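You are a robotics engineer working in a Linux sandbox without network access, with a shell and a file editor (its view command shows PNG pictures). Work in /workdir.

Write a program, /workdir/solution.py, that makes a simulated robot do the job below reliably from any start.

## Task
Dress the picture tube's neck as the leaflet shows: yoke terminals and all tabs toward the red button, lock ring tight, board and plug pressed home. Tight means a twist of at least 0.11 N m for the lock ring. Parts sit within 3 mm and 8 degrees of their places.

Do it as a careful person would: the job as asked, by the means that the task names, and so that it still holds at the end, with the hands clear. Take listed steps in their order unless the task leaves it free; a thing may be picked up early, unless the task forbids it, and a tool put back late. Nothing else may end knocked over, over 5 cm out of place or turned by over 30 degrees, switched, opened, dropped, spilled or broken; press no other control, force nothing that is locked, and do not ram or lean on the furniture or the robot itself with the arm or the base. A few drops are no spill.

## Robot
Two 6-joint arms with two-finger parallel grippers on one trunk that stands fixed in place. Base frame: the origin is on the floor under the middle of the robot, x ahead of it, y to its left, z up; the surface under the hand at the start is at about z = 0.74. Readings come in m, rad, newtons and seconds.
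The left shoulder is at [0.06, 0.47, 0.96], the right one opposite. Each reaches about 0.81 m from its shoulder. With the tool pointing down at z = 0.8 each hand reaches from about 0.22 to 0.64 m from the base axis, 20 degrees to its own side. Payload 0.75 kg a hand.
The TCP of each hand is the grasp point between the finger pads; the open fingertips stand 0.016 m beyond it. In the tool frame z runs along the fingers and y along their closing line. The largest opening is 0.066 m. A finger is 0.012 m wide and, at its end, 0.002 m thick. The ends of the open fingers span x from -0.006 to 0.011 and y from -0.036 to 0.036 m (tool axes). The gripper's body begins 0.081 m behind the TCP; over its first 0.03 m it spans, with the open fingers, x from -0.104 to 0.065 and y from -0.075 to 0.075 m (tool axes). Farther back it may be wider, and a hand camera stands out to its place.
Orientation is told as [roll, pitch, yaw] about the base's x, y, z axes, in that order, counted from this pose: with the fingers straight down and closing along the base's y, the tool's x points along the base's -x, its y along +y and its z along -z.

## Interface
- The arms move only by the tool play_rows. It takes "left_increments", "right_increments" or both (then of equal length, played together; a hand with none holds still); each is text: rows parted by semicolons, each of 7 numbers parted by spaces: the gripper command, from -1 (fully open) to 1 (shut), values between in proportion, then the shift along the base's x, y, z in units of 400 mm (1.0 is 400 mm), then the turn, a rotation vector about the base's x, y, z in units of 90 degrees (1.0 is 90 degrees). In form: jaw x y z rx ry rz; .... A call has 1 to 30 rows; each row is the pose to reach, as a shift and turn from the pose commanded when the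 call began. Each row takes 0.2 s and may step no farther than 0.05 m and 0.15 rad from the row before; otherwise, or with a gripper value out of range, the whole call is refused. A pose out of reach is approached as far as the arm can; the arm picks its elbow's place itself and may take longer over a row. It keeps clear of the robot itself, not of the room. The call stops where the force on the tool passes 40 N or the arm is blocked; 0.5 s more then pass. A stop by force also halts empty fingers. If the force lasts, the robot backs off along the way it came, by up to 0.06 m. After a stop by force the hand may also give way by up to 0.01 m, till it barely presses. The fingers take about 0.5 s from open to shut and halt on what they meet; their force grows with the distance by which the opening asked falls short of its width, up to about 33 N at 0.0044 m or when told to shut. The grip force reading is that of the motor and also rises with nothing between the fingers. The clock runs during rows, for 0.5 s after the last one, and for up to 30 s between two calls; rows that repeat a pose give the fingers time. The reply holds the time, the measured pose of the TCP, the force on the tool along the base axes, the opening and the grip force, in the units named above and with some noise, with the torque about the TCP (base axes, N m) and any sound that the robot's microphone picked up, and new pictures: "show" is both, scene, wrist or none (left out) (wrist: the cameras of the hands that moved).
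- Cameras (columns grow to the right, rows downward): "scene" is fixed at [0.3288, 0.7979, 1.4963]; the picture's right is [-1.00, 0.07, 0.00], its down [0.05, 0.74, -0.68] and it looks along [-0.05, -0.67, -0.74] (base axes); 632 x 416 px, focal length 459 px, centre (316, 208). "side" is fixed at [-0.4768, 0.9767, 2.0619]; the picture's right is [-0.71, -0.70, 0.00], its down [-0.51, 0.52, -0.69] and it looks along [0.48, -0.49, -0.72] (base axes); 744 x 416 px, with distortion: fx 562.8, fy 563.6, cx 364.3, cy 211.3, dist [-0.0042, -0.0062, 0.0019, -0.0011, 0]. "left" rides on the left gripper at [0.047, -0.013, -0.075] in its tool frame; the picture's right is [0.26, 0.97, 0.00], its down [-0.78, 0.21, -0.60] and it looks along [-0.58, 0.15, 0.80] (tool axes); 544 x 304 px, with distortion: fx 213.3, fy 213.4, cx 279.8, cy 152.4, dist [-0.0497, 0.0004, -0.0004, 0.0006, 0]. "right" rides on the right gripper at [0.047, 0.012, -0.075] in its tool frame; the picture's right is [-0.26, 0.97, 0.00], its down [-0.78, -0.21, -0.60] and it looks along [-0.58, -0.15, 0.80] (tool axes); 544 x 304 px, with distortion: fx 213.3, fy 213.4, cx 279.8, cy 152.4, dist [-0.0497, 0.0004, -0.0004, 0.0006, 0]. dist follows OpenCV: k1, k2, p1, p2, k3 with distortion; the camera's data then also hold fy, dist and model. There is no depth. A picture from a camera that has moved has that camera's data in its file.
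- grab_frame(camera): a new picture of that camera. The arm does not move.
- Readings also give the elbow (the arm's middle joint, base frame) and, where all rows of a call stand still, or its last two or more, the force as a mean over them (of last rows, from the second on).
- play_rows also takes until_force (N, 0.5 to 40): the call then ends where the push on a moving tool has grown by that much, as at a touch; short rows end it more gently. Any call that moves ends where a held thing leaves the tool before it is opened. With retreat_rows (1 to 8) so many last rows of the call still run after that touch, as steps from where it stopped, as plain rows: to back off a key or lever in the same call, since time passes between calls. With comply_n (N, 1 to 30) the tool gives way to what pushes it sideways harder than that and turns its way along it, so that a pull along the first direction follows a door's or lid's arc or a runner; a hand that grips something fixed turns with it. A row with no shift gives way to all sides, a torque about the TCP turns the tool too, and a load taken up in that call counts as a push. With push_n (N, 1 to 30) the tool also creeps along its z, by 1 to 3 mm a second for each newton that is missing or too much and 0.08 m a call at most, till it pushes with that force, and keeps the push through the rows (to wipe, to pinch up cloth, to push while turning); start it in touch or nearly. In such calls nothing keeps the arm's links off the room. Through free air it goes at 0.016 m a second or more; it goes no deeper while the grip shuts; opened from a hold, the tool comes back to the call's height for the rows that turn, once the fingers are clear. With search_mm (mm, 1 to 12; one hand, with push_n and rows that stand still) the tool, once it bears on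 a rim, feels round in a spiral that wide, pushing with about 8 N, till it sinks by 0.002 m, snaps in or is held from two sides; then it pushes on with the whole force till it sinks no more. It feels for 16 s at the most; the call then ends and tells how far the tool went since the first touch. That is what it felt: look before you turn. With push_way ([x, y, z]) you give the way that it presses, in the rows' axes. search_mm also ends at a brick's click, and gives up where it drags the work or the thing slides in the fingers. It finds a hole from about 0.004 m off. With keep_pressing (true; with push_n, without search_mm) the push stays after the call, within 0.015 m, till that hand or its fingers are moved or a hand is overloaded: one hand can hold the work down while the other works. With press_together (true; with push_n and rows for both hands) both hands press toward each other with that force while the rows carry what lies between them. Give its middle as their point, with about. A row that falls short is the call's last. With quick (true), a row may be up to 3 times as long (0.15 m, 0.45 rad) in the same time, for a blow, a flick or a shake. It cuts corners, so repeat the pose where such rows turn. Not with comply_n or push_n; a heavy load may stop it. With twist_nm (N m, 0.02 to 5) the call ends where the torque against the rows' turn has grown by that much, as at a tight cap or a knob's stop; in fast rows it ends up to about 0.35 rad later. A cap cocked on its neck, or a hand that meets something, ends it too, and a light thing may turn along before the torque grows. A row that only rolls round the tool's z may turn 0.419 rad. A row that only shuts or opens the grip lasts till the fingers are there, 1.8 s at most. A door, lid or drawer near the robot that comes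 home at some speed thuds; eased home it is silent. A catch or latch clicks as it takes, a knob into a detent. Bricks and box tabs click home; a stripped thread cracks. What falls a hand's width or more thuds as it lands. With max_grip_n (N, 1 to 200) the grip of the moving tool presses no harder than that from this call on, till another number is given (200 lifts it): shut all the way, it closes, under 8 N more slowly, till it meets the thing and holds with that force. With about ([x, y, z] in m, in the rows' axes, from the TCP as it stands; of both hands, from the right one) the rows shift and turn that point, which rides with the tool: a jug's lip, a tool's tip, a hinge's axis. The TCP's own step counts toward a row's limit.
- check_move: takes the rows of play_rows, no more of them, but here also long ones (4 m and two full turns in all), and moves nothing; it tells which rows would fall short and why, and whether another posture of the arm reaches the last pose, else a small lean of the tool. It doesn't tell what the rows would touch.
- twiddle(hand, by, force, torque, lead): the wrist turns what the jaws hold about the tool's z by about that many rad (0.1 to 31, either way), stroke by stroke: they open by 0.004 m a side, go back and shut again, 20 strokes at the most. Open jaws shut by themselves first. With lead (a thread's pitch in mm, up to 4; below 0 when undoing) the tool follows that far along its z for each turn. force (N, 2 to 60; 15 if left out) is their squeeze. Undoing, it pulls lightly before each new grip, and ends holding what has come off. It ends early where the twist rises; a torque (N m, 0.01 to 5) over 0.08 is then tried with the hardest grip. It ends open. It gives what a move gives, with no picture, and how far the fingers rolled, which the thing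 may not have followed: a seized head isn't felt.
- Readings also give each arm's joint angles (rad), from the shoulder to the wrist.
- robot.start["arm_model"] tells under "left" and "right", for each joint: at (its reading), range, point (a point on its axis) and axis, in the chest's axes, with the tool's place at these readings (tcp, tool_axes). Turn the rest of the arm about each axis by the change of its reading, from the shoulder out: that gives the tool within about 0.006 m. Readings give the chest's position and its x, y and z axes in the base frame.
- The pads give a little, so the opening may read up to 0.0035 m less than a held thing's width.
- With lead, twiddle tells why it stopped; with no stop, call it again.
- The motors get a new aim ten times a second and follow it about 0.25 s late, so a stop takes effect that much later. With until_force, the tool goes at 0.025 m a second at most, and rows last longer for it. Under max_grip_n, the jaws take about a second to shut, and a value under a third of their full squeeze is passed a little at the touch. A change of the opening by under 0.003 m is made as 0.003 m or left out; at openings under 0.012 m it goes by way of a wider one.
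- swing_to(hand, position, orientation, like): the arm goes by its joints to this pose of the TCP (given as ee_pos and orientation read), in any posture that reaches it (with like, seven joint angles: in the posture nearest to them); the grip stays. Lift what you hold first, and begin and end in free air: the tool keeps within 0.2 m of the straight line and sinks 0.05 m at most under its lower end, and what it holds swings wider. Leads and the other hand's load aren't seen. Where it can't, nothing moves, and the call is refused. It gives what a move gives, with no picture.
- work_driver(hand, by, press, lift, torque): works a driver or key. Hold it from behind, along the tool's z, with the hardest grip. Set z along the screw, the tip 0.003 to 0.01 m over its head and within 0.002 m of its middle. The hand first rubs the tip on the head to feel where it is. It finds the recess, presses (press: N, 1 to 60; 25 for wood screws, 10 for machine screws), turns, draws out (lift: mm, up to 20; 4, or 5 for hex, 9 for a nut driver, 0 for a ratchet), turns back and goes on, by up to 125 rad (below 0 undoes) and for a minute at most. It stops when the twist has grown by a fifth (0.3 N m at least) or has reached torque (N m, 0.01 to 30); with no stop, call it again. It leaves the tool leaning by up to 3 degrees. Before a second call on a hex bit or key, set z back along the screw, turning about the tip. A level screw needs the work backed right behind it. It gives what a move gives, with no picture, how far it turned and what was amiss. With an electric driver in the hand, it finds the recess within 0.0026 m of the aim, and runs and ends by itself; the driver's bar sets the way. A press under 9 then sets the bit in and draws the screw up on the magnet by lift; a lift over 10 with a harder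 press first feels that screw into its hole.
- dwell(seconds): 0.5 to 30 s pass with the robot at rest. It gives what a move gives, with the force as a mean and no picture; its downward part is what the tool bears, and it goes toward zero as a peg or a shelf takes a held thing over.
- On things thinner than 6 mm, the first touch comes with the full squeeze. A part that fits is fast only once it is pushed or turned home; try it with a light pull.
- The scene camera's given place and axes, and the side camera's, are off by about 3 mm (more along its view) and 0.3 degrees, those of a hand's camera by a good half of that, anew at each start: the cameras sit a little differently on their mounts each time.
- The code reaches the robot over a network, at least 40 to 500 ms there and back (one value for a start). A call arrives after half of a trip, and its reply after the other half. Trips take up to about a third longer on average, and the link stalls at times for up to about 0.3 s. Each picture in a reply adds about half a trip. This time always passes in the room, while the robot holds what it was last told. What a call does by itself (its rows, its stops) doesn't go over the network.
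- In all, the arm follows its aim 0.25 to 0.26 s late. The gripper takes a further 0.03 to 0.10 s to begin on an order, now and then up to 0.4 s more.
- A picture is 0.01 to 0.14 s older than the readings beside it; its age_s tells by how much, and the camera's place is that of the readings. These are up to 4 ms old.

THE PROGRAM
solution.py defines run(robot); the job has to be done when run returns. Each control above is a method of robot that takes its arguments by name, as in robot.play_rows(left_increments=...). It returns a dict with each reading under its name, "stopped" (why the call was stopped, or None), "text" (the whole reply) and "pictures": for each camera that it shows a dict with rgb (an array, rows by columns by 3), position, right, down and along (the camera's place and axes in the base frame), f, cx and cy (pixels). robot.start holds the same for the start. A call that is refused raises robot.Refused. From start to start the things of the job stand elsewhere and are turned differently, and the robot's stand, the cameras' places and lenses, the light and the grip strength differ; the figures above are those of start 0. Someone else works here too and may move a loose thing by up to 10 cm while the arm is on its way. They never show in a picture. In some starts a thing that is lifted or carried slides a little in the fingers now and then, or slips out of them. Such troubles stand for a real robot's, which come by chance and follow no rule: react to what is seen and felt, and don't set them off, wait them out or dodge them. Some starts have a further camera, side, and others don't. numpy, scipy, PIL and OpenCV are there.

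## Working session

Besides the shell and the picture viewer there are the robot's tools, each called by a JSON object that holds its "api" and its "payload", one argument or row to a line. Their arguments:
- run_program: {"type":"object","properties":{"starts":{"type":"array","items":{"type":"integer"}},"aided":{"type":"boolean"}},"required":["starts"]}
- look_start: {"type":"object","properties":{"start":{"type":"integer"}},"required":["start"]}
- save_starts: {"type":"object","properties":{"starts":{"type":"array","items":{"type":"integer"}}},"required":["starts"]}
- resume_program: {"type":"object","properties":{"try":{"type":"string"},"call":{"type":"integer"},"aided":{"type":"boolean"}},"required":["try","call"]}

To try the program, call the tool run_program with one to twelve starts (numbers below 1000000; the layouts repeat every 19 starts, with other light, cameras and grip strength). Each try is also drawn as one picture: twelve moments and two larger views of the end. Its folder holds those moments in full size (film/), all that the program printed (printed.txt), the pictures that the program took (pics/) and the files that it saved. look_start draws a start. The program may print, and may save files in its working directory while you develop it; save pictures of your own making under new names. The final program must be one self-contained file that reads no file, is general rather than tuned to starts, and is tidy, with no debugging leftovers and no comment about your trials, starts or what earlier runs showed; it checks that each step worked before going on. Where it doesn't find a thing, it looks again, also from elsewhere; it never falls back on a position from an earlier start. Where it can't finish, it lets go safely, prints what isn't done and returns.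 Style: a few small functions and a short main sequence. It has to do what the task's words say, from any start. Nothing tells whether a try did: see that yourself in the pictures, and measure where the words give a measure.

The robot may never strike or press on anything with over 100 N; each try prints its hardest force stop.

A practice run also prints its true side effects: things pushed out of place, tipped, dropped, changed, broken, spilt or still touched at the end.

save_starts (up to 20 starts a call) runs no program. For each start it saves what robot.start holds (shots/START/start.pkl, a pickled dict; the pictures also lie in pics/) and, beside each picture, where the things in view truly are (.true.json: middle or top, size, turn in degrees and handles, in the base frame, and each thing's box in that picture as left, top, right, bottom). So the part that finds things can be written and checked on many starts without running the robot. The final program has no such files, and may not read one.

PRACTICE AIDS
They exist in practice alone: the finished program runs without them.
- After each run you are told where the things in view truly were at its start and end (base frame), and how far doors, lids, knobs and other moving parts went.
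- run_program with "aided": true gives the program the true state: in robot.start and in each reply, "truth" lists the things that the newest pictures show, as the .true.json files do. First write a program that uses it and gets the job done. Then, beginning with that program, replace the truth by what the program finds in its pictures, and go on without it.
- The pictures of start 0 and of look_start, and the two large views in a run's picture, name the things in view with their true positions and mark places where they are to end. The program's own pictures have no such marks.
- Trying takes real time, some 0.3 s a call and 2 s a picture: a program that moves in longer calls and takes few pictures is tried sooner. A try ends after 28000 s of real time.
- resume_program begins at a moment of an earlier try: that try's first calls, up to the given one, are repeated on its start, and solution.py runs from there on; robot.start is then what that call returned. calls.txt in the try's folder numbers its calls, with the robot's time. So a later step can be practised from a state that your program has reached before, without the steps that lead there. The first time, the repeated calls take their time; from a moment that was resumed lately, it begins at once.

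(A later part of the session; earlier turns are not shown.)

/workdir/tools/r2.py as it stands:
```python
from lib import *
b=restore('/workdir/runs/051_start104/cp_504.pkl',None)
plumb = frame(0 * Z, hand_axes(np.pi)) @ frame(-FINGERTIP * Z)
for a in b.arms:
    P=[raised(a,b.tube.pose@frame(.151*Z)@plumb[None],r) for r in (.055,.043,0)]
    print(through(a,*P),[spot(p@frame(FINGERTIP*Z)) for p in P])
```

```bash
cd /workdir; cat src/65_seat.py src/70_finish.py; cat dev/rec.py dev/r2.py
```

```text
# ---------------------------------------------------------------- putting things on the neck

# How far above its seat a part comes to rest before it is screwed or pressed home.
STANDS_PROUD = {"lock ring": 6 * MM, "board": 1.5 * MM, "plug": 2.5 * MM}
SEATED = np.array([0.5 * MM, 0.5 * MM, 5 * MM, DEG, DEG, 0.5])
STACKED = SEATED * [1, 1, 0.1, 1, 1, 1]


def seat_for(bench, name):
    """Where the next part belongs: on the neck's axis, turned like the tube, on top of those before it."""
    heights = {"board": 174 * MM, "plug": 199 * MM}
    below = sum(38 * MM if mark.name == "yoke" else mark.shape.height for mark in bench.stack[1:])
    return bench.tube.pose @ frame(heights.get(name, 70 * MM + below) * Z)


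def seats_for(bench, name):
    """The seat and the poses that are as good, given the part's symmetry; they are reached from above the whole stack.
    Where the neck is in the hand's way, the cushion may be let go a little higher, to slide down the rest."""
    seat, shape = seat_for(bench, name), SHAPES[name]
    room, slides = (25 * MM, np.array([[0], [15], [30], [45]]) * MM) if name == "cushion" else (12 * MM, np.zeros((1, 1)))
    return Berths(name, seat @ frame(np.multiply.outer(slides, Z)) @ twins(name), slides[:, 0] / (28 * MM),
                  bench.top + room - seat[2, 3] - shape.points[:, 2].min() - slides, 24 * len(slides) - 12)


def mouth_height(bench, name):
    """How far above its seat a part meets what it has to fit on."""
    travels = {"cushion": 104 * MM, "yoke": 98 * MM, "board": 11.5 * MM, "plug": 8 * MM}
    return travels.get(name) or bench.stack[2].pose[2, 3] + SHAPES["yoke"].height - seat_for(bench, name)[2, 3]


def line_up(bench, arm, target, within, look):
    """Bring the held part to a pose by the tube, looking at both. Tells how far the tube is from its mapped place."""
    shift = np.zeros(3)
    for attempt in range(4):
        arm.settle(shifted(target(), shift) @ inverse(arm.grip), within)
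        shift = bench.stack_shift(look(bench, arm))
        miss = offset(shifted(target(), shift), arm.pose @ arm.grip)
        print("   miss", miss * [1e3, 1e3, 1e3, 57, 57, 57], "shift", shift * 1e3)  # dev
        if length(miss[:2]) < within * (1 + attempt / 3) and abs(miss[2]) < 1.5 * MM and length(miss[3:]) < 2 * DEG:
            break
    return shift


def feel_in(arm):
    """Let the plug's pins feel for their holes. That moves the arm's aim, so it is set anew where the arm stands."""
    arm.play([arm.aim] * 3, push_n=10, search_mm=4, push_way=[0, 0, -1])
    arm.swing(arm.q)


def enter(bench, arm, above, clear):
    """Start the held part on what it fits on. Where it catches, draw back and aim again, at last nearer and farther."""
    mouth, first = mouth_height(bench, arm.held), arm.grip
    enough = 3.2 * MM if arm.held == "plug" else 4 * MM
    for aside in np.outer([0, 0, 2, -2], unit(np.cross(arm.pose[:3, 1], Z))) * MM:
        shift = aside + line_up(bench, arm, lambda: shifted(above(mouth + 2 * MM), aside), 0.9 * MM, glance)
        if arm.held == "plug":
            feel_in(arm)
        else:
            arm.wiggle(shifted(above(mouth - 6.5 * MM), shift) @ inverse(arm.grip), 1.5 * MM)
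        view = glance(bench, arm)
        share, grip = grip_seen(bench, view, SLIP * [0.3, 0.3, 0.3, 0.5, 1, 1], (3, 2))
        miss = offset(shifted(above(mouth), bench.stack_shift(view)), arm.pose @ steadied(arm, grip))
        print("   entered", miss * [1e3, 1e3, 1e3, 57, 57, 57], "share", round(share, 2), "tipped %.1f" % (gap(grip, arm.grip)[1] / DEG), arm.reply[arm.name + "_force"])  # dev
        astray = arm.held == "plug" and (length(miss[:2]) > 5.5 * MM or miss[2] < -11.5 * MM)
        inside = share > 0.27 and miss[2] < -enough and length(miss[3:5]) < 7 * DEG
        if arm.held == "plug" and arm.snapped or inside and not astray:
            return shift
        arm.go(shifted(arm.pose, (clear - mouth - min(miss[2], -7 * MM)) * Z), 3 * MM)
        feel_grip(bench, arm)
        if astray or gap(first, arm.grip)[1] > 6 * DEG:
            break
    raise BadGrip(f"the {arm.held} does not go on")


def press(arm, most):
    """Press straight down, harder and harder, till a part is heard to snap in."""
    place = arm.pose
    q = arm.near(shifted(place, -2 * MM * Z))
    for newtons in range(8, most + 1, 4):
        if arm.snapped or gap(arm.pose, place)[0] > 8 * MM or not arm.play([arm.pressing(q, newtons)] * 4):
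            break
        print("   press", newtons, arm.reply[arm.name + "_force"], (spot(arm.pose) - spot(place)) * 1e3, arm.snapped)  # dev
    arm.ease()


def thread_on(bench, arm):
    """Lower the held part on to the neck, let go of it there and see that it sits right."""
    name, arm.snapped = arm.held, False
    seats = seats_for(bench, name)
    berth = inverse(seats.poses[0, 0]) @ carry_to(bench, arm, seats)
    spin, clear = frame(0 * Z, berth[:3, :3]), seats.rise.max() - 6 * MM

    def above(height):
        return shifted(seat_for(bench, name) @ spin, height * Z)

    shift = line_up(bench, arm, lambda: above(clear), 1.5 * MM, feel_grip)
    if name != "cushion":
        shift = enter(bench, arm, above, clear)
    if name != "plug":
        end = above(max(1.5 * MM + overhang(arm), 0.5 * MM, STANDS_PROUD.get(name, 0), berth[2, 3]))
        arm.go(shifted(end, shift) @ inverse(arm.grip), 4 * MM)
        print("   down", offset(end, arm.pose @ arm.grip) * [1e3, 1e3, 1e3, 57, 57, 57], "%.1f" % (overhang(arm) * 1e3), arm.reply[arm.name + "_force"])  # dev
    if name in PUSH_FITS:
        press(arm, 28)
    let_go(arm)
    home = name in PUSH_FITS and arm.snapped
    mark = bench.add(bench.stack, name, above(0 if home else STANDS_PROUD.get(name, 0)), SEATED)
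    mark.home = home
    arm.go(shifted(arm.pose, 15 * MM * Z))
    view = glance(bench, arm)
    withdraw(bench, arm)
    glance(bench, arm)
    if not home:
        confirm(bench, mark, view)


def shoulder_covered(bench, view):
    """The cushion does not stand out from the dark funnel, but it hides the tube's light shoulder."""
    tube = inverse(view.pose) @ bench.tube.pose
    points = apply(tube, Pipe.circle(24 * MM, 73 * MM, 2 * MM))
    rgb, seen = view.sample(view.project(points)[None])
    rgb = rgb[0, seen[0] & (cast(points, [(SHAPES["tube"], tube)])[0] > 1)]
    print("   shoulder", len(rgb), likeness(rgb, "glass").mean())  # dev
    return len(rgb) > 25 and likeness(rgb, "glass").mean() < 0.2


def sits_right(bench, mark, view):
    """Whether the uppermost part is seen at its seat. A sighting beside the seat is not carried over to the next look."""
    if mark.name == "cushion":
        return view and shoulder_covered(bench, view)
    period = 2 * np.pi if mark.name == "board" else mark.shape.period
    spin = wrap(heading(mark.pose) - heading(bench.tube.pose), period) if period else 0
    miss = spot(mark.pose - mark.expected)
    print("   seated", miss * 1e3, "tilt %.1f spin %.1f" % (slant(mark.pose) / DEG, spin / DEG), np.array([s.share for s in mark.sightings]))  # dev
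    if length(miss) > 2.8 * MM:
        mark.reset(mark.expected)
    return sum(sighting.share for sighting in mark.sightings) > 0.7 * (mark.name == "plug") and abs(spin) < 4.5 * DEG


def confirm(bench, mark, view=None):
    """See that the uppermost part sits right, if need be from other sides. If it does not, it counts as loose."""
    sides = [(0.7, 35), (-0.7, 55), (1.6, 55), (-1.6, 35), (0, 65)]
    while not sits_right(bench, mark, view):
        if not sides:
            bench.loose.append(bench.stack.pop())
            raise Trouble(f"the {mark.name} is not seen to sit right")
        side, slope = sides.pop(0)
        view = inspect(bench, mark.middle, 0.14, heading(bench.tube.pose) + side, slope * DEG)
    mark.spread = SEATED if mark.name in STANDS_PROUD else STACKED


def plan_for(bench, name):
    """The best plan to take a part of this kind, and the way stations if it has to be laid down in between."""
    seats, onward = seats_for(bench, name), {}
    marks = [mark for mark in bench.loose if mark.name == name]
    marks = [mark for mark in marks if bench.on_neck(mark.pose)] or marks
    plan = min((best_grasp(bench, mark, mark.pose, seats, onward) for mark in marks), key=lambda plan: plan.cost)
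    stations = None
    for mark in marks if plan.cost > 2 else ():
        berths = way_stations(bench, mark, seats)
        ferry = best_grasp(bench, mark, mark.pose, berths, {})
        print("   direct", plan.cost, "ferry", ferry.cost, len(berths.poses), time.process_time())  # dev
        if ferry.cost + 1 < plan.cost:
            plan, stations = ferry, berths
    if not plan.arm:
        stations = Tippings(name, free_spots(bench, name, marks[0]))
        plan = best_grasp(bench, marks[0], marks[0].pose, stations, {})
        print("   tipping", plan.cost, time.process_time())  # dev
    return plan, stations


def fetch(bench, name):
    """Take a part of this kind in a way that lets it be fitted, and tell which arm has it."""
    for _ in range(4):
        for mark in [mark for mark in bench.loose if mark.name == name]:
            if bench.setbacks or not mark.examined and (name in ("board", "plug") or mark.spread is LOOSE):
                examine(bench, mark)
        mind_tall(bench)
        if name in bench.missing():
            search(bench, name, bench.last_seen)
            if name in bench.missing():
                raise Lost(f"the {name} is nowhere to be seen")
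            continue
        plan, stations = plan_for(bench, name)
        if not plan.arm:
            raise Trouble(f"no way is found to bring the {name} to the neck")
        take(bench, plan)
        if not stations:
            return plan.arm
        mind_tall(bench)
        put_down(bench, plan.arm, stations)
    raise Trouble(f"the {name} is not to be had")


# ---------------------------------------------------------------- screwing down and pressing home

PRESS = 15  # newtons on the lock ring; without them the yoke turns along before the ring is tight
TWIST = 0.15  # N m
LOST_MOTION = 2 * DEG
WIDE = 0.054


def come_down(bench, tools, costs, height, opening):
    """Bring a hand down the neck's axis, in the best of some poses round a point at this height. Tells which, and where."""
    def poses(arm, level):
        return raised(arm, bench.tube.pose @ frame((height - bench.tube.pose[2, 3]) * Z) @ tools, level - height)

    levels = (bench.top + 20 * MM, bench.top + 8 * MM, height)
    effort, q = map(np.array, zip(*(through(arm, *(poses(arm, level) for level in levels)) for arm in bench.arms)))
    best, _ = cheapest(effort + costs + [[length(arm.shoulder - bench.tube.middle)] for arm in bench.arms],
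                       lambda i: tightness(bench, bench.arms[i[0]], q[i], None, None, 3 * MM, 14 * MM))
    if best is None:
        raise Trouble("no hand gets over the neck")
    arm = bench.arms[best[0]]
    arm.open_to(opening)
    travel(bench, arm, q[best][0])
    for level in levels[1:]:
        shift = bench.stack_shift(glance(bench, arm))
        arm.settle(goal := shifted(poses(arm, level)[best[1]], shift))
    return arm, goal


def stroke(arm, place, angle, newtons, **options):
    """Grip the lock ring and turn it clockwise, pressing on it. Tells the twist read at the end, or None after a stop."""
    def here(rise):
        return arm.tool_at(np.append(arm.near(shifted(place, rise * Z))[:5], arm.q[5]))

    arm.roll(-arm.side * angle / 2)
    arm.settle(here(0))
    arm.open_to(0)
    if abs(arm.width - 0.041) > 3 * MM:
        arm.open_to(WIDE)
        raise Trouble("the fingers did not close on the lock ring")
    path = np.linspace(arm.q, arm.q + arm.side * angle * np.eye(6)[5], 3 + int(abs(angle) / 0.13))
    arm.play([arm.pressing(path[0], newtons)] * 3)
    done = arm.play([arm.pressing(q, newtons) for q in (*path, path[-1])], **options)
    print("   stroke %.0f" % (angle / DEG), done, "rolled %.0f" % (arm.side * (arm.q[5] - path[0, 5]) / DEG), arm.reply[arm.name + "_force"], arm.reply[arm.name + "_ft_torque"], arm.width, "tip %.1f" % (spot(arm.pose @ frame(FINGERTIP))[2] * 1e3), truth_of(arm, ["yoke", "lock"]))  # dev
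    twist = arm.reply[arm.name + "_ft_torque"][2] if done else None
    arm.ease()
    arm.open_to(WIDE)
    arm.go(here(2 * MM))
    return twist


def screw_down(arm, place):
    """Turn the lock ring till the twist rises. A last tug has to read clearly more than the friction of turning it."""
    running = []
    for _ in range(14):
        if (twist := stroke(arm, place, 2.9, PRESS, twist_nm=TWIST)) is not None:
            running.append(twist)
        elif any((stroke(arm, place, 7 * DEG, PRESS) or 0) > np.median(running[:5] or TWIST) + TWIST for _ in range(3)):
            return
    raise Trouble("the lock ring does not get tight")


def tab_error(bench):
    """How far the terminals and tabs stand clockwise from the red button: the middle of their range."""
    angles = [wrap(heading(bench.tube.pose) - heading(mark.pose)) for mark in bench.stack if mark.name in ("yoke", *MAGNETS)]
    beside = wrap(np.array(angles) - angles[0])
    return angles[0] + (beside.min() + beside.max()) / 2


def turn_marks(marks, angle):
    for mark in marks:
        mark.reset(mark.pose @ upright(0 * Z, angle))


def follow_tab(bench, arm, place):
    """From over the lock ring, find the uppermost tab by its colour. If it has gone far, so has all under it."""
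    top, angles = bench.stack[-2], np.arange(-180, 180) * DEG
    for side in (0, 2.1, -2.1):
        arm.roll(wrap(arm.joints_for(place @ upright(0 * Z, side + tab_error(bench)))[5]))
        view = arm.look()
        points = apply(inverse(view.pose) @ top.pose, turn(Z, angles) @ (np.array([29, 0, 3]) * MM))
        rgb, seen = view.sample(view.project(points)[None])
        scores = ndimage.uniform_filter1d((likeness(rgb, "yellow") * seen)[0], 21, mode="wrap")
        print("   tabs", side, round(scores.max(), 2), angles[scores.argmax()] / DEG)  # dev
        if scores.max() > 0.6:
            angle = angles[scores.argmax()]
            return turn_marks(bench.stack[2:-1], angle * (abs(angle) > 12 * DEG))
    raise Trouble("the tabs are not to be seen")


def follow_yoke(bench):
    """Measure the heading of the yoke's terminals from the side. The rings are clamped to it and have turned as it has."""
    yoke = bench.stack[2]
    before = heading(yoke.pose)
    yoke.reset(yoke.pose)
    for side in (-0.5, 0.5, -1, 1):
        if len(yoke.sightings) < 2:
            inspect(bench, spot(bench.tube.pose) + 0.13 * Z, 0.15, before + side, 30 * DEG)
    if not yoke.sightings:
        raise Trouble("the yoke's terminals are not to be seen")
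    turn_marks(bench.stack[3:-1], heading(yoke.pose) - before)


def tighten(bench, mark):
    """Screw the lock ring tight. Where the yoke and the rings have gone along, turn them back by it, with no press."""
    seat = bench.stack[-2].expected[2, 3] + bench.stack[-2].shape.height
    plumb = frame(0 * Z, hand_axes(np.pi)) @ frame(-FINGERTIP * Z)
    for attempt in range(6):
        arm, place = come_down(bench, plumb[None], 0, seat + 7 * MM, WIDE)
        if mark.home:
            back = np.clip(-tab_error(bench), -2.8, 2.8)
            stroke(arm, place, back + np.sign(back) * LOST_MOTION, 0)
            turn_marks(bench.stack[2:-1], -back)
        else:
            screw_down(arm, place)
            mark.reset(frame([*mark.pose[:2, 3], seat], mark.pose[:3, :3]))
            mark.home = True
        follow_tab(bench, arm, place)
        arm.go(raised(arm, arm.pose, bench.top - seat + 3 * MM), 6 * MM)
        follow_yoke(bench)
        print("   tight", (mark.pose[2, 3] - seat) * 1e3, tab_error(bench) / DEG, np.array([heading(inverse(m.pose) @ bench.tube.pose) / DEG for m in bench.stack[2:]]), [len(m.sightings) for m in bench.stack], truth_of(bench, ["yoke"]))  # dev
        mark.home = mark.pose[2, 3] < seat + 3 * MM
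        if mark.home and abs(tab_error(bench)) < (2 + attempt / 2) * DEG:
            return
    raise Trouble("the lock ring is not down, or the tabs do not come to the red button")


def press_home(bench, mark):
    """Press the board or the plug down with shut fingertips till it snaps in."""
    if mark.home:
        return
    yaws, leans = (grid.ravel() for grid in np.meshgrid(YAWS, LEANS[abs(LEANS) < 25 * DEG]))
    corners = FINGERTIP + 5 * MM * np.outer(np.sign(leans.round(6)), X)
    costs = (leans / (24 * DEG)) ** 2 + np.sin(yaws) ** 2 * (abs(leans) > DEG) + 0.1 * np.cos(yaws)
    arm, _ = come_down(bench, frame(0 * Z, hand_axes(yaws, leans)) @ frame(-corners), costs, bench.top + 1.5 * MM, 0)
    arm.snapped = False
    press(arm, 44)
    mark.home = arm.snapped
    mark.reset(seat_for(bench, mark.name) @ upright(0 * Z, heading(mark.pose) - heading(bench.tube.pose)))
    withdraw(bench, arm)
    for side in () if mark.home else (-0.7, 0.7, 1.6):
        inspect(bench, mark.middle, 0.14, heading(bench.tube.pose) + side, 25 * DEG)
    if not mark.home and not (mark.sightings and mark.pose[2, 3] < mark.expected[2, 3] + 0.8 * MM):
        mark.reset(shifted(mark.expected, STANDS_PROUD[mark.name] * Z))
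        confirm(bench, mark)
        raise Trouble(f"the {mark.name} does not go home")


# ---------------------------------------------------------------- the job

FINISH = {"lock ring": tighten, "board": press_home, "plug": press_home}


def recover(bench):
    """Get the hands into free air. A part that has slipped out over the neck may have dropped to its seat."""
    for arm in bench.arms:
        name, place = arm.held, arm.pose @ arm.grip
        if arm.width < 3 * MM:
            arm.held = None
        for height in (0.05, 0.08, 0.1) if bench.stack else ():
            if arm.pose[2, 3] < MAT + height or clearance(bench, arm, arm.q, arm.width) < 12 * MM:
                withdraw(bench, arm)
        if name and not arm.held:
            arm.open_to(OPEN)
            bench.last_seen = np.append(place[:2, 3], MAT)
            if bench.on_neck(place):
                seat = shifted(seat_for(bench, name), STANDS_PROUD.get(name, 0) * Z)
                confirm(bench, bench.add(bench.stack, name, seat, SEATED))


def place_part(bench, name):
    """Get a part of this kind to its seat, from wherever it is now."""
    arm = next((arm for arm in bench.arms if arm.held), None) or fetch(bench, name)
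    try:
        thread_on(bench, arm)
    except BadGrip:
        lay_aside(bench, arm)
        raise


def fit_part(bench, index):
    """Fit the part with this place in the order. After a setback, take stock and try again."""
    name = ORDER[index]
    for bench.setbacks in range(10):
        try:
            recover(bench)
            if len(bench.stack) < index + 2:
                place_part(bench, name)
            if name in FINISH:
                FINISH[name](bench, bench.stack[-1])
            return
        except Trouble as trouble:
            print(f"Setback: {trouble}.")
    raise Trouble(f"the {name} could not be fitted")


def stand_clear(bench):
    """Lay down what the hands still hold, and take them away."""
    for step in (recover, lay_down_all, park):
        try:
            step(bench)
        except Trouble as trouble:
            print(f"While standing clear: {trouble}.")


def lay_down_all(bench):
    for arm in bench.arms:
        if arm.held:
            lay_aside(bench, arm)


def run(robot):
    bench, fitted = Bench(robot), 0
    try:
        survey(bench)
        for fitted in range(len(ORDER)):
            fit_part(bench, fitted)
        print("The neck is dressed.")
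    except (Trouble, Lost) as trouble:
        print(f"Stopped: {trouble}. Not done: {', '.join(ORDER[fitted:])}.")
    stand_clear(bench)

import pickle,time,os,sys
np.set_printoptions(precision=2,suppress=True,linewidth=200)
LIMIT=3000; CALLS=1500
class Overtime(Exception): pass
class Recorder:
    def __init__(s,robot):
        s.t0=time.time(); s.n0=0
        s.robot=robot; s.start=robot.start; s.Refused=robot.Refused; s.f=open('rec.pkl','wb'); s.n=-1; s.truth={}; s.keep('start',{},robot.start)
    def keep(s,name,k,r):
        s.n+=1; s.last=r
        if not isinstance(r,Exception):
            r=dict(r); r['pictures']={c:{**p,'rgb':cv2.imencode('.png',p['rgb'])[1]} for c,p in r.get('pictures',{}).items()}
        pickle.dump((name,k,r if isinstance(r,dict) else str(r)),s.f); s.f.flush()
    def __getattr__(s,name):
        def call(**k):
            if time.time()-s.t0>LIMIT or s.n-s.n0>CALLS: raise Overtime()
            t=time.time()
            try: r=getattr(s.robot,name)(**k); r['wall']=time.time()-t
            except s.Refused as e: s.keep(name,k,e); print('REFUSED',name,e); raise
            s.keep(name,k,r)
            if r.get('stopped'): print(f'  [{s.n}] STOP',name,r['stopped'])
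            for l in r['text'].split('\n'):
                if not l.startswith(('left_','right_','left joints allow','right joints allow','clock','chest','stops so far')) and l.strip() and name!='grab_frame' and l not in str(r.get('stopped')): print(f'  [{s.n}] text:',l[:300])
            return r
        return call

def _globals(): return {id(v):k for k,v in globals().items() if isinstance(v,(type,np.ndarray,Shape))}
def checkpoint(bench,label):
    G=_globals(); rec=bench.robot
    class P(pickle.Pickler):
        def persistent_id(s,o): return '*robot' if o is rec else G.get(id(o))
    with open(f'cp_{rec.n}.pkl','wb') as f: P(f).dump(bench)
    print(f'== checkpoint {rec.n} {label} cpu {time.process_time():.0f}')
def restore(path,robot):
    class U(pickle.Unpickler):
        def persistent_load(s,k): return robot if k=='*robot' else globals()[k]
    return U(open(path,'rb')).load()
def begin(robot):
    """fresh bench, or the one of the checkpoint named in dev/resume.txt"""
    robot=Recorder(robot)
    if robot.start['clock']<1: return Bench(robot),False
    d,n=open('/workdir/dev/resume.txt').read().split(); robot.n=robot.n0=int(n); open('first.txt','w').write(n); open('from.txt','w').write(d)
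    return restore(f'/workdir/runs/{d}/cp_{n}.pkl',robot),True
VERBOSE=True

CENTRE={'cushion':(0,3),'yoke':(2.5,43),'spacer':(0,1.5),'lock ring':(0,6),'board':(0,12.5),'plug':(0,4),'tube':(0,93)}
def true_near(T,name,pose):
    x,z=CENTRE.get(name,(5.5,2)); p=spot(pose@frame((x*MM,0,z*MM)))
    key={'yoke':'yoke','spacer':'spacer','cushion':'cushion','lock ring':'lock','board':'neck board','plug':'plug','tube':'picture tube'}.get(name,'magnet')
    T=[t for t in T if key in t['name']]
    return (p,min(T,key=lambda t:length(np.array(t['centre'])-p))) if T else (p,None)
def log_bias(bench,view):
    T=bench.robot.last.get('truth'); T=T['things'] if isinstance(T,dict) else T; arm=view.arm
    if not T or not arm.held or length(spot(arm.pose)-spot(bench.tube.pose)-.17*Z)>.06: return
    p0,t0=true_near(T,'tube',bench.tube.pose); p,t=true_near(T,arm.held,arm.pose@arm.grip)
    if t and t0:
        e=(p-p0-bench.stack_shift(view))-(np.array(t['centre'])-t0['centre']); y=unit(arm.pose[:3,1]*[1,1,0]); u=np.cross(y,Z)
        print(bench.robot.n,arm.held.replace(' ','_'),arm.name,*('%.2f'%(v*1e3) for v in (e@u,e@y,e[2])),t['tilt'],'%.1f'%(slant(arm.pose@arm.grip)/DEG),'%.0f'%(180-slant(arm.pose)/DEG),file=open('bias.txt','a'))
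_observe=Bench.observe
def _logged(bench,view,*a):
    r=_observe(bench,view,*a)
    if isinstance(bench.robot,Recorder): log_bias(bench,view)
    return r
Bench.observe=_logged

import builtins
def print(*a,**k):
    if 'file' in k: return builtins.print(*a,**k)
    with open('log.txt','a') as f: builtins.print(*a,file=f)
    if a and isinstance(a[0],str) and a[0].startswith(('Setback','Stopped','The neck','While','end')): builtins.print(*a)

def truth_of(bench,keys):
    T=bench.robot.last.get('truth') or []; T=T['things'] if isinstance(T,dict) else T
    return [(t['name'][:4],t['centre'],t['yaw'],t['tilt']) for t in T if any(k in t['name'] for k in keys)]
def run(robot):
    global VERBOSE; VERBOSE=False
    bench,resumed=begin(robot); fitted=0
    try:
        if not resumed:
            survey(bench)
            print('survey cpu %.0f'%time.process_time(),bench.missing(),spot(bench.tube.pose)*1e3)
        for fitted in range(getattr(bench,'index',0),len(ORDER)):
            bench.index=fitted; checkpoint(bench,ORDER[fitted]); fit_part(bench,fitted)
        print("The neck is dressed.")
    except (Trouble,Lost) as trouble:
        print(f"Stopped: {trouble}. Not done: {', '.join(ORDER[fitted:])}.")
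    except Overtime: print('end: overtime at',ORDER[fitted],bench.robot.n); return
    stand_clear(bench)
    print('end cpu %.0f clock %.0f calls %d wall %.0f'%(time.process_time(),bench.arms[0].reply['clock'],bench.robot.n,time.time()-bench.robot.t0))
```

```bash
cd /workdir; cat dev/x6.py; echo ------; cat tools/pf.py; echo -----; cat tools/lib.py; echo ----; cat tools/tr.py; ls runs | tail -30
```

```text
def T_of(rob):
    T=rob.last.get('truth') or []; return T['things'] if isinstance(T,dict) else T
def plug_truth(bench):
    T=T_of(bench.robot); p=[t for t in T if 'plug' in t['name']]; b=[t for t in T if 'neck board' in t['name']]
    return ((np.array(p[0]['centre'])-b[0]['centre'])*1e3,p[0]['yaw'],p[0]['tilt']) if p and b else None
def own(arm,newtons,radii):
    q=arm.near(shifted(arm.pose,-2*MM*Z))
    for r in radii:
        arm.play(list(arm.pressing(q,newtons)+arm.circling(14,r*MM)))
        print('      own',r,plug_truth(BENCH),arm.reply[arm.name+'_force'],arm.snapped)
        if arm.snapped: break
    arm.ease()
def builtin(arm,newtons):
    arm.play([arm.aim]*3,push_n=newtons,search_mm=3,push_way=[0,0,-1])
    print('      builtin',plug_truth(BENCH),arm.reply[arm.name+'_force'],arm.snapped,arm.reply['stopped'])
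def run(robot):
    global VERBOSE,BENCH; VERBOSE=False
    bench,resumed=begin(robot); BENCH=bench
    try:
        if not resumed:
            survey(bench); checkpoint(bench,'board')
            place_part(bench,'board')
            if not bench.stack[-1].home: press_home(bench,bench.stack[-1])
            checkpoint(bench,'plug')
            for bench.setbacks in range(4):
                try: recover(bench); arm=fetch(bench,'plug'); break
                except Trouble as t: print('Setback',t)
            checkpoint(bench,'held')
        arm=[a for a in bench.arms if a.held][0]; name='plug'; arm.snapped=False
        seats=seats_for(bench,name); seat=carry_to(bench,arm,seats)
        spin,clear=inverse(seats.poses[0,0])@seat,seats.rise-6*MM
        above=lambda h: shifted(seat_for(bench,name)@spin,h*Z)
        line_up(bench,arm,lambda:above(clear),1.5*MM,feel_grip); mouth=mouth_height(bench,name)
        print('lean',180-slant(arm.pose)/DEG)
        u=unit(np.cross(arm.pose[:3,1],Z)); v=np.cross(Z,u)
        for k,(a,b) in enumerate([(0,0),(1.5,0),(0,1.5),(-1.5,0),(0,-1.5),(0,0)]):
            for method in ('own','builtin'):
                aside=(a*u+b*v)*MM
                shift=aside+line_up(bench,arm,lambda:shifted(above(mouth+2*MM),aside),.9*MM,glance)
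                print('TRIAL',method,a,b,bench.robot.n,plug_truth(bench))
                if method=='own':
                    arm.wiggle(shifted(above(mouth-3*MM),shift)@inverse(arm.grip),MM); print('      wiggled',plug_truth(bench))
                    own(arm,7,(1,2,3))
                else: builtin(arm,6)
                view=glance(bench,arm)
                share,grip=grip_seen(bench,view,SLIP*[.3,.3,.3,.5,1,1],(3,2))
                miss=offset(shifted(above(mouth),bench.stack_shift(view)),arm.pose@steadied(arm,grip))
                print('      seen',miss*[1e3,1e3,1e3,57,57,57],round(share,2),'tipped %.1f'%(gap(grip,arm.grip)[1]/DEG),plug_truth(bench))
                arm.go(shifted(arm.pose,(clear-mouth+7*MM)*Z),3*MM); arm.snapped=False
                if method=='builtin': arm.swing(arm.q)
                print('      back',plug_truth(bench))
                feel_grip(bench,arm)
                if not plug_truth(bench) or plug_truth(bench)[0][2]<25: raise Lost('stuck')
    except (Trouble,Lost) as trouble: print(f"Stopped: {trouble}.")
    except Overtime: print('end: overtime'); return
------
"""true plug offsets round each feel_in"""
from lib import *
def TT(r):
    T=r.get('truth') or []; return T['things'] if isinstance(T,dict) else T
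for d in sys.argv[1:]:
    R=records(d); 
    def near(i,step):
        for j in range(i,i+6*step,step):
            if 0<=j<len(R) and isinstance(R[j][2],dict):
                T=TT(R[j][2]); p=[t for t in T if 'plug' in t['name']]; b=[t for t in T if 'neck board' in t['name']]
                if p and b and R[j][0]=='grab_frame': return ((np.array(p[0]['centre'])-b[0]['centre'])*1e3).round(1),p[0]['yaw']-b[0]['yaw'],p[0]['tilt']
    for i,(n,k,r) in enumerate(R):
        if 'search_mm' in k and isinstance(r,dict):
            h='left' if 'left_increments' in k else 'right'; l=[x for x in r['text'].split('\n') if 'went since' in x]
            ax=Rotation.from_euler('xyz',r[h+'_orientation']).as_matrix()@hand_axes(0)
            print(d,i,h[0],np.array(r[h+'_joint angles'])[JOINTS],'z',ax[:,2],'| before',near(i,-1),'| went',l and l[0].split(':')[-1],'| after',near(i,1),r.get('heard'))
-----
import sys,pickle,json,glob,time,os
os.environ['OMP_NUM_THREADS']=os.environ['OPENBLAS_NUM_THREADS']='1'
for _f in sorted(glob.glob('/workdir/'+os.environ.get('SRC','src')+'/*.py')): exec(compile(open(_f).read(),_f,'exec'))
from PIL import Image
cv2.setNumThreads(1)
np.set_printoptions(precision=2,suppress=True,linewidth=220)
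def truth(s):
    d={}
    for f in glob.glob(f'/workdir/shots/{s%19}/pics/*.true.json'):
        for t in json.load(open(f))['things']: d[t['name'],tuple(t['centre'])]=t
    return list(d.values())
RINGS={(-.09,.16):'cushion',(-.09,.24):'red ring',(-.09,.315):'blue ring',(-.005,.315):'spacer',(-.09,-.16):'spacer',(-.09,-.235):'blue ring',(-.09,-.31):'yellow ring',(-.005,-.235):'yellow ring',(-.005,-.31):'red ring'}
def true_poses(s):
    T=truth(s); g=lambda n:[t for t in T if t['name']==n][0]
    tb=np.array(g('picture tube')['centre']); out=[('tube',upright([*tb[:2],MAT],np.pi))]
    for k,n in RINGS.items(): out.append((n,upright([*(tb[:2]+k),.756],0 if k in((-.09,.24),(-.09,-.31)) else np.pi)))
    for n,m in(('lock ring','lock ring'),('board','neck board'),('yoke','deflection yoke')):
        t=g(m); P=upright([*t['centre'][:2],MAT],(t['yaw']-90)*DEG)
        out.append((n,P@frame([-.0025,0,0]) if n=='yoke' else P))
    return out
def overlay(view,items,size=300,zoom=None):
    """items: (shape, pose in camera, others); crop round the first"""
    c=view.project(apply(items[0][1],items[0][0].points)); lo,hi=c.min(0),c.max(0); mid=(lo+hi)/2; half=zoom or max((hi-lo).max()*.62,14); k=size/2/half
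    M=np.array([[-k,0,size/2+k*mid[0]],[0,-k,size/2+k*mid[1]]])
    im=(255*np.clip(view.image[...,:3]/235,0,1)**.75)*(0.55+.45*view.image[...,3:])+(1-view.image[...,3:])*[0,0,40]
    im=cv2.warpAffine(im.astype(np.uint8),M,(size,size),flags=cv2.INTER_CUBIC)
    for shape,pose,others in items:
        pts,_,_,px,n,a,b=expected_edges(view,shape,pose,others)
        if len(pts)==0: continue
        sh,ok=find_edges(view,px,n,a,b,2)
        for p,q,o in zip(px,px+n*sh[:,None],ok):
            cv2.circle(im,tuple((M@[*p,1]*4).astype(int)),4,(0,255,255) if o else (255,0,255),-1,cv2.LINE_AA,2)
            if o: cv2.line(im,tuple((M@[*p,1]*4).astype(int)),tuple((M@[*q,1]*4).astype(int)),(255,255,0),1,cv2.LINE_AA,2)
    return im
def label(im,text):
    for i,t in enumerate(text.split('\n')): cv2.putText(im,t,(2,12+13*i),0,.42,(0,255,0),1,cv2.LINE_AA)
    return im
def sheet(ims,cols=5,name='/workdir/v/a.png'):
    ims=list(ims)+[ims[0]*0]*(-len(ims)%cols)
    Image.fromarray(np.vstack([np.hstack(ims[i:i+cols]) for i in range(0,len(ims),cols)])).save(name)
def records(d):
    out=[]
    with open(f'/workdir/runs/{d}/rec.pkl','rb') as f:
        while True:
            try: n,k,r=pickle.load(f)
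            except (EOFError,pickle.UnpicklingError): return out
            out.append((n,k,r))
def decoded(r): return {**r,'pictures':{c:{**p,'rgb':cv2.imdecode(p['rgb'],1)} for c,p in r['pictures'].items()}}
class Replay:
    class Refused(Exception): pass
    class End(Exception): pass
    def __init__(s,d): s.R=records(d); s.start=decoded(s.R[0][2]); s.n=0
    def __getattr__(s,name):
        def call(**k):
            s.n+=1
            if s.n>=len(s.R) or s.R[s.n][0]!=name: raise s.End(f'call {s.n} {name}')
            if isinstance(s.R[s.n][2],str): raise s.Refused(s.R[s.n][2])
            return decoded(s.R[s.n][2])
        return call
def compare(bench,s):
    TP=true_poses(s); t=[x for x in truth(s) if 'plug' in x['name']][0]; TP.append(('plug',upright(t['centre'],t['yaw']*DEG)))
    shift=spot(bench.tube.pose)-spot(TP[0][1]) if bench.tube else 0*Z; print(' tube shift',shift*1e3,'missing',bench.missing()); 
    T=bench.tube.pose@inverse(TP[0][1]) if bench.tube else np.eye(4)
    for m in bench.loose+bench.stack:
        P=min([T@P for n,P in TP if n==m.name],key=lambda P:length(spot(P)-spot(m.pose)))
        if m.name=='plug': o=np.r_[(spot(m.pose@frame(4*MM*Z))-spot(P))*1e3,slant(m.pose)/DEG-t['tilt'],m.pose[2,1]/DEG,wrap(np.arctan2(m.pose[1,1],m.pose[0,1])-t['yaw']*DEG,np.pi)/DEG]
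        else: o=offset(P,m.pose)*[1e3,1e3,1e3,57,57,57]; o[5]=wrap(o[5],m.shape.period*57.3) if m.shape.period else 0
        if length(o[:3])>1.5 or length(o[3:])>3 or len(m.sightings)<2 or os.environ.get('ALL'): print(f'   {m.name:12s} n={len(m.sightings)}',o.round(1),'flat' if m.spread is FLAT else 'loose')
exec(open('/workdir/dev/rec.py').read())
def replay_from(d,n):
    """bench of checkpoint n, with a robot that replays what followed"""
    r=Replay(d); first=int(open(f'/workdir/runs/{d}/first.txt').read()) if os.path.exists(f'/workdir/runs/{d}/first.txt') else 0
    r.n=n-first; src=d
    if n==first and first: src=open(f'/workdir/runs/{d}/from.txt').read()
    return restore(f'/workdir/runs/{src}/cp_{n}.pkl',r)
np.set_printoptions(precision=2,suppress=True,linewidth=220)
----
"""tr.py run first last key...: truth of things at each picture"""
from lib import *
d,a,b=sys.argv[1],int(sys.argv[2]),int(sys.argv[3]); K=sys.argv[4:]
first=int(open(f'/workdir/runs/{d}/first.txt').read()) if os.path.exists(f'/workdir/runs/{d}/first.txt') else 0
for i,(n,k,r) in enumerate(records(d),first):
    if a<=i<=b:
        if isinstance(r,str): print(i,n,'REFUSED',r); continue
        T=r.get('truth') or []; T=T['things'] if isinstance(T,dict) else T
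        arm='left' if 'left' in str(k.get('hand',''))+str(k.get('camera',''))+' '.join(k) else 'right'
        rows=k.get(arm+'_increments','').count(';')+1
        print(i,n[:5],arm[0],rows if n=='play_rows' else '',r.get(arm+'_ee_pos'),r.get(arm+'_force'),r.get(arm+'_gripper_width'),[(t['name'][:4],t['centre'],t['yaw'],t['tilt']) for t in T if any(x in t['name'] for x in K)],r.get('stopped') or '',r.get('heard') or '')
047_start6
048_start100
048_start101
048_start103
048_start104
048_start105
048_start107
049_start100
049_start105
049_start110
050_start107
051_start103
051_start104
051_start106
052_start111
052_start112
052_start113
052_start116
052_start123
052_start127
053_start133
053_start134
053_start136
053_start137
053_start140
053_start148
054_start0
054_start1
055_start4
056_start148
```

```bash
cd /workdir; awk '/checkpoint .* plug/{f=1} f' runs/053_start140/log.txt | cut -c1-220 | head -120
```

```text
== checkpoint 776 plug cpu 190
   direct inf ferry 0.9403515813758327 48 199.263043278
plug right cost 0.94 lean 90 True [ 0.61  0.93  1.07  0.03  1.11 -0.88] cpu 199 888.4
   mark [ 0.25 -0.03 -0.   -0.27  0.36 -0.05] True 0.88
   mark [ 0.01 -0.04  0.01 -0.44  0.01  0.03] True 0.76
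   width 0.019 0.02 28.1 [ 0.33 -1.   -1.82 -0.06  0.07  0.2 ]
   grip [0.6  0.16 0.   0.8 ] 4 0.8 [-2.16 -0.17  3.95  0.01  0.01 -0.22] 0.019
   examined plug [364.37  -5.27 753.57] slant 89 [np.float64(0.93), np.float64(0.85), np.float64(0.96)]
plug left cost 0.24 lean 53 False [ 1.22  0.86  1.36 -0.77  0.86  1.79] cpu 220 1397.3
   mark [-0.07 -0.14 -0.03 -0.4   0.38 -0.47] True 0.96
   mark [-0.34 -0.18  0.02 -0.71  0.8  -0.05] True 0.96
   width 0.019 0.02 28.0 [-0.07  0.3  -0.16  0.01 -0.24 -0.1 ]
   grip [0.92] 1 0.92 [ 0.32  0.3   0.18 -0.04  0.03  0.27] 0.019
REFUSED swing_to it found no way there; nothing moved
   grip [0.84] 1 0.84 [ 0.13  0.   -0.38  0.01 -0.08 -0.03] 0.019
   miss [-0.44 -1.05  1.2  -0.03  0.05 -0.03] shift [-0.07 -0.11  0.03]
   miss [ 0.26 -0.79 -0.32  0.06  0.1  -0.04] shift [-0.11 -0.27  0.01]
  [847] STOP play_rows stopped in row 3 (left hand): it sank and bears again, or is held from two sides; the commanded pose is now the measured one
  [847] text: the left tool went since the first touch: [-0.0026, 0.002, -0.0018]
   entered [-0.26 -0.42 -2.22 -0.96 -2.02 -0.65] share 0.59 tipped 0.2 [-2.7, 1.7, 1.3]
   grip [0.81] 1 0.81 [ 0.29  0.   -0.48  0.02 -0.1  -0.02] 0.019
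   miss [ 0.25  0.81 -0.03 -0.2   0.13  0.23] shift [-0.21 -0.32  0.09]
  [858] STOP play_rows stopped in row 3 (left hand): it sank and bears again, or is held from two sides; the commanded pose is now the measured one
  [858] text: the left tool went since the first touch: [0.0128, 0.0027, -0.0097]
   entered [ 14.24  -1.01 -10.14  -1.26  -1.46  -0.23] share 0.96 tipped 0.2 [0.8, 0.1, 1.3]
   grip [0.83] 1 0.83 [ 0.25 -0.1  -0.35 -0.06 -0.18  0.3 ] 0.019
   examined plug [362.25  -7.43 753.98] slant 89 [np.float64(0.92), np.float64(0.86), np.float64(0.97)]
Setback: the plug does not go on.
   examined plug [362.25  -7.72 754.27] slant 90 [np.float64(0.92), np.float64(0.72), np.float64(0.86)]
plug left cost 0.48 lean 53 False [ 1.21  0.81  1.48 -0.9   0.72  1.97] cpu 262 1618.4
   mark [-0.03  0.04  0.01  0.24  0.3  -1.76] True 0.96
   mark [ 0.19 -0.05  0.02  0.01 -0.41 -6.62] True 0.95
   width 0.019 0.02 28.2 [ 0.21 -0.66  0.33  0.23  0.06 -0.  ]
   grip [1.] 1 1.0 [-1.1   0.   -0.01  0.06  0.08 -0.32] 0.019
REFUSED swing_to it found no way there; nothing moved
   grip [0.68 0.   0.   1.  ] 4 1.0 [-1.24  0.    2.76 -0.01 -0.33 -0.01] 0.019
   miss [ 0.44 -0.03  0.45 -0.32  0.61  0.29] shift [ 0.23 -0.13  0.1 ]
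   miss [ 0.56 -0.48  0.12 -0.11 -0.27 -0.13] shift [-0.09 -0.41  0.09]
  [912] STOP play_rows stopped in row 3 (left hand): it sank and bears again, or is held from two sides; the commanded pose is now the measured one
  [912] text: the left tool went since the first touch: [0.0125, 0.0044, -0.01]
   entered [ 14.4    2.44 -10.48  -0.77  -1.73  -0.72] share 0.96 tipped 0.2 [-1.0, 3.8, -0.8]
   grip [0.87] 1 0.87 [ 0.08  0.   -0.41 -0.06 -0.08  0.22] 0.019
   examined plug [362.76  -6.69 753.46] slant 89 [np.float64(0.9), np.float64(0.93), np.float64(0.97)]
Setback: the plug does not go on.
   examined plug [362.82  -6.8  753.58] slant 88 [np.float64(0.94), np.float64(0.78), np.float64(1.0)]
plug left cost 0.42 lean 60 False [ 1.17  0.86  1.3  -0.55  0.87  1.59] cpu 301 1751.0
   mark [ 0.28  0.15 -0.    0.21  0.22 -0.53] False 1.0
   mark [ 0.16  0.12  0.02  0.54  0.16 -0.99] False 0.99
   width 0.019 0.02 28.5 [-1.43  0.6  -0.26  0.02 -0.12  0.1 ]
   grip [0.93] 1 0.93 [-0.69  0.   -0.62  0.03 -0.04 -0.13] 0.019
   grip [0.78] 1 0.78 [ 0.34 -0.   -0.63  0.04 -0.09 -0.19] 0.019
   miss [ 0.43  0.58 -0.15  0.18 -0.25 -0.04] shift [-0.19  0.01 -0.16]
   miss [-0.42  0.55  0.89 -0.07  0.16 -0.15] shift [-0.21 -0.04 -0.27]
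  [962] text: the left tool went since the first touch: [-0.0056, 0.0011, -0.0038]
   entered [ 3.42  0.16 -3.15  0.87  1.86  0.14] share 0.56 tipped 0.5 [-2.7, 0.8, 2.7]
   grip [0.83] 1 0.83 [ 1.23  0.09  1.76 -0.08  0.2   0.52] 0.019
   miss [-0.24 -0.14  0.85  0.06  0.02 -0.1 ] shift [-0.24 -0.09 -0.13]
  [971] text: the left tool went since the first touch: [-0.0071, 0.0021, -0.0033]
   entered [ 5.42 -1.77 -3.51  1.71  2.72 -0.18] share 0.57 tipped 0.1 [0.8, -2.6, 0.2]
   grip [0.75] 1 0.75 [-0.45 -0.08  2.85  0.05  0.28 -0.15] 0.019
REFUSED swing_to it found no way there; nothing moved
   examined plug [361.5   -6.9  754.43] slant 91 [np.float64(0.94), np.float64(0.59), np.float64(0.83)]
Setback: the plug does not go on.
   examined plug [361.36  -6.95 753.32] slant 89 [np.float64(0.92), np.float64(0.87), np.float64(0.99)]
plug left cost 0.70 lean 75 False [ 1.08  0.89  1.17 -0.2   0.98  1.27] cpu 342 1912.1
   mark [ 0.15  0.12 -0.01  0.22  0.21 -0.69] False 0.95
   mark [ 0.33  0.25 -0.    0.22  0.17 -0.93] False 0.99
   width 0.019 0.02 27.6 [ 0.24  1.08 -0.77 -0.03 -0.01 -0.06]
   grip [0.78] 1 0.78 [ 0.46 -0.11  0.36  0.05  0.07  0.1 ] 0.019
REFUSED swing_to it found no way there; nothing moved
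   grip [0.81] 1 0.81 [ 0.   -0.08  0.01  0.12  0.19 -0.24] 0.019
   miss [-0.21 -0.4  -1.42  0.2  -0.04  0.38] shift [-0.08  0.08  0.11]
   miss [-0.24  0.4  -0.25  0.42  0.    0.3 ] shift [-0.18  0.12  0.15]
  [1032] STOP play_rows stopped in row 3 (left hand): it sank and bears again, or is held from two sides; the commanded pose is now the measured one
  [1032] text: the left tool went since the first touch: [0.0108, 0.0049, -0.0077]
   entered [-11.94  -2.53  -8.51   0.86   1.46  -0.42] share 0.91 tipped 0.4 [-0.3, 1.8, -0.3]
   grip [0.84] 1 0.84 [0.07 0.08 0.42 0.03 0.05 0.69] 0.019
REFUSED swing_to it found no way there; nothing moved
   examined plug [363.61  -5.82 753.7 ] slant 88 [np.float64(0.9), np.float64(0.95), np.float64(0.97)]
Setback: the plug does not go on.
   examined plug [363.53  -5.92 753.64] slant 89 [np.float64(0.92), np.float64(0.83), np.float64(0.99)]
plug left cost 0.32 lean 53 False [ 1.21  0.85  1.37 -0.77  0.85  1.82] cpu 389 2048.5
   mark [-0.02  0.04  0.01  0.23 -0.46 -1.17] False 0.96
   mark [ 0.08  0.07 -0.    0.54 -0.68 -1.74] False 0.96
   width 0.019 0.02 28.3 [-0.47 -0.73 -0.2   0.13 -0.12  0.42]
   grip [0.96] 1 0.96 [-0.92  0.   -0.13  0.01  0.05  0.01] 0.019
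REFUSED swing_to it found no way there; nothing moved
   grip [0.62 0.   0.   1.  ] 4 1.0 [-1.17  0.    2.54 -0.04 -0.38  0.17] 0.019
   miss [ 0.92 -0.59 -0.89  0.01 -0.41 -0.07] shift [ 0.11 -0.21  0.12]
   miss [ 0.84  0.46 -0.28 -0.32  0.15 -0.22] shift [-0.13 -0.02  0.15]
   miss [-0.5  -0.08 -0.65  0.05 -0.14  0.04] shift [-0.25 -0.27  0.16]
  [1090] STOP play_rows stopped in row 3 (left hand): it sank and bears again, or is held from two sides; the commanded pose is now the measured one
  [1090] text: the left tool went since the first touch: [0.0093, -0.001, -0.0076]
   entered [-12.14   3.72  -8.27   0.56   2.14  -0.68] share 0.74 tipped 0.2 [-0.4, 1.9, -0.9]
   grip [0.96] 1 0.96 [ 0.1   0.   -0.53 -0.03 -0.11  0.12] 0.019
REFUSED swing_to it found no way there; nothing moved
   examined plug [365.14  -6.61 753.92] slant 88 [np.float64(0.91), np.float64(0.79), np.float64(0.8)]
Setback: the plug does not go on.
   examined plug [365.11  -6.48 754.03] slant 92 [np.float64(0.97), np.float64(0.78), np.float64(0.83)]
plug left cost 0.51 lean 83 False [ 1.03  0.85  1.25 -0.06  0.86  1.11] cpu 431 2194.9
   mark [ 0.04  0.07  0.01 -0.12 -0.14 -1.35] True 0.89
   mark [ 0.05  0.08  0.09 -0.31 -1.87 -6.  ] True 0.84
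   width 0.019 0.02 27.8 [ 2.01  0.4   0.39 -0.16  0.2   0.04]
   grip [0.81] 1 0.81 [-0.04 -0.14 -0.01  0.07  0.28 -0.11] 0.019
REFUSED swing_to it found no way there; nothing moved
REFUSED swing_to it found no way there; nothing moved
   grip [0.81] 1 0.81 [-0.19  0.1   0.12 -0.02 -0.12  0.22] 0.019
   miss [-0.19 -0.54  0.27  0.27  0.13  0.04] shift [0.11 0.11 0.02]
   miss [-0.67 -0.97  0.13  0.03  0.1  -0.47] shift [-0.01  0.05  0.06]
   miss [ 0.44 -0.53  0.74 -0.05 -0.18  0.1 ] shift [ 0.15  0.07 -0.16]
  [1151] STOP play_rows stopped in row 3 (left hand): it sank and bears again, or is held from two sides; the commanded pose is now the measured one
  [1151] text: the left tool went since the first touch: [0.0, 0.0011, -0.0074]
  [1151] text: heard: snap
   entered [ 0.34 -0.04 -9.12 -1.14 -1.67  0.66] share 1.0 tipped 0.2 [-0.4, 1.5, -0.4]
The neck is dressed.
end cpu 451 clock 2283 calls 1162 wall 2068
```

```bash
cd /workdir; for s in 100 105 110; do echo == $s; awk '/checkpoint .* held/{f=1} f' runs/049_start$s/log.txt | grep -E "lean|TRIAL|own|builtin|wiggled|back|went|heard|Stopped" | sed 's/array//g; s/  */ /g' | cut -c1-130 | head -75; done
```

```text
== 100
== 105
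== 110awk: fatal: cannot open file `runs/049_start100/log.txt' for reading: No such file or directory
awk: fatal: cannot open file `runs/049_start105/log.txt' for reading: No such file or directory
awk: fatal: cannot open file `runs/049_start110/log.txt' for reading: No such file or directory
```

```bash
cd /workdir; ls runs/049_start100 | head -20; for s in 100 105 110; do echo == $s; awk '/checkpoint .* held/{f=1} f' runs/049_start$s/printed.txt | grep -E "lean|TRIAL|own|builtin|wiggled|back|went|heard|Stopped" | sed 's/array//g; s/  */ /g' | cut -c1-110 | head -48; done
```

```text
bias.txt
calls.txt
cp_120.pkl
cp_138.pkl
cp_62.pkl
film
film.png
pics
printed.txt
rec.pkl
solution.py
== 100
lean 59.72620661945069
TRIAL own 0 0 153 (([ 0., 0., 27.]), -90.0, 1)
 wiggled (([ 0., 1., 23.]), -90.0, 1)
 own 1 (([ 0., 1., 23.]), -90.0, 1) [-0.3, 1.0, 8.7] False
 own 2 (([ 0., 1., 23.]), -90.0, 1) [-2.3, -6.4, 7.3] False
 own 3 (([ 0., 1., 23.]), -90.0, 1) [-2.3, -2.8, 8.3] False
 back (([-1., 2., 33.]), -90.0, 2)
TRIAL builtin 0 0 166 (([-1., 0., 26.]), -90.0, 1)
 [167] text: the right tool went since the first touch: [-0.0005, -0.0029, -0.0015]
 builtin (([ 0., -1., 24.]), -89.0, 2) [-0.7, -5.2, -0.6] False stopped in row 3 (right hand): it sank and bea
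 back (([-1., -3., 32.]), -89.0, 2)
TRIAL own 1.5 0 173 (([-2., 0., 27.]), -90.0, 1)
 wiggled (([ 0., 0., 25.]), -90.0, 2)
 own 1 (([ 0., 0., 23.]), -90.0, 3) [-1.9, -6.8, 6.1] False
 own 2 (([ 0., 0., 23.]), -90.0, 3) [-1.2, -1.4, 6.6] False
 own 3 (([ 0., 0., 23.]), -90.0, 3) [-0.7, 1.7, 8.6] False
 back (([-1., 1., 39.]), -90.0, 2)
TRIAL builtin 1.5 0 185 (([-2., 0., 28.]), -90.0, 2)
 [186] text: the right tool went since the first touch: [-0.0001, -0.0008, -0.0049]
 builtin (([-1., 0., 20.]), -90.0, 4) [-0.7, 3.9, 2.1] False stopped in row 3 (right hand): it sank and bears 
 back (([ 0., 0., 32.]), -90.0, 4)
TRIAL own 0 1.5 194 (([ 0., -2., 27.]), -90.0, 3)
 wiggled (([ 0., -1., 24.]), -90.0, 3)
 own 1 (([ 0., 0., 23.]), -90.0, 4) [-2.7, -5.4, 8.2] False
 own 2 (([ 0., 0., 22.]), -90.0, 4) [-2.9, -5.3, 6.5] False
 own 3 (([ 0., 1., 22.]), -89.0, 4) [0.1, -0.6, 6.3] False
 back (([-1., 0., 35.]), -89.0, 4)
TRIAL builtin 0 1.5 209 (([ 0., -2., 27.]), -90.0, 3)
 [210] text: the right tool went since the first touch: [-0.0002, -0.0004, -0.004]
 builtin (([-1., 0., 21.]), -90.0, 4) [-1.1, 0.4, 1.7] False stopped in row 3 (right hand): it sank and bears 
 back (([-1., 1., 32.]), -90.0, 4)
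TRIAL own -1.5 0 218 (([ 1., 0., 27.]), -91.0, 2)
 wiggled (([ 4., 0., 24.]), -90.0, 3)
 own 1 (([ 3., 0., 24.]), -90.0, 3) [0.2, 1.2, 9.6] False
 own 2 (([ 3., 0., 24.]), -90.0, 4) [-1.5, -0.6, 8.3] False
 own 3 (([ 4., 1., 24.]), -90.0, 4) [-1.6, -5.3, 9.0] False
 back (([ 3., -1., 39.]), -90.0, 3)
TRIAL builtin -1.5 0 234 (([ 1., 1., 27.]), -90.0, 2)
 [235] text: the right tool went since the first touch: [-0.002, -0.0021, -0.0038]
 builtin (([-1., 0., 20.]), -88.0, 4) [7.0, 12.1, 8.1] False None
 back (([-1., -3., 24.]), -85.0, 6)
Stopped: stuck.
== 105
lean 67.24370149305429
TRIAL own 0 0 155 (([-1., -1., 26.]), 90.0, 2)
 wiggled (([ 0., 0., 23.]), 90.0, 1)
 own 1 (([ 0., 0., 22.]), 90.0, 1) [-1.1, -3.7, 6.2] False
 own 2 (([ 0., 0., 21.]), 90.0, 1) [0.3, 0.2, 6.7] False
 own 3 (([ 0., 0., 20.]), 91.0, 1) [1.1, 1.6, 6.1] False
 back (([ 0., -1., 30.]), 91.0, 2)
TRIAL builtin 0 0 166 (([-1., 0., 26.]), 90.0, 2)
 [167] text: the right tool went since the first touch: [-0.001, -0.0016, -0.0035]
 builtin (([ 0., 0., 20.]), 91.0, 2) [7.4, 0.3, 6.3] False None
 back (([-1., -1., 21.]), 91.0, 4)
Stopped: stuck.
== 110
Stopped: the plug is not seen in the fingers.
```

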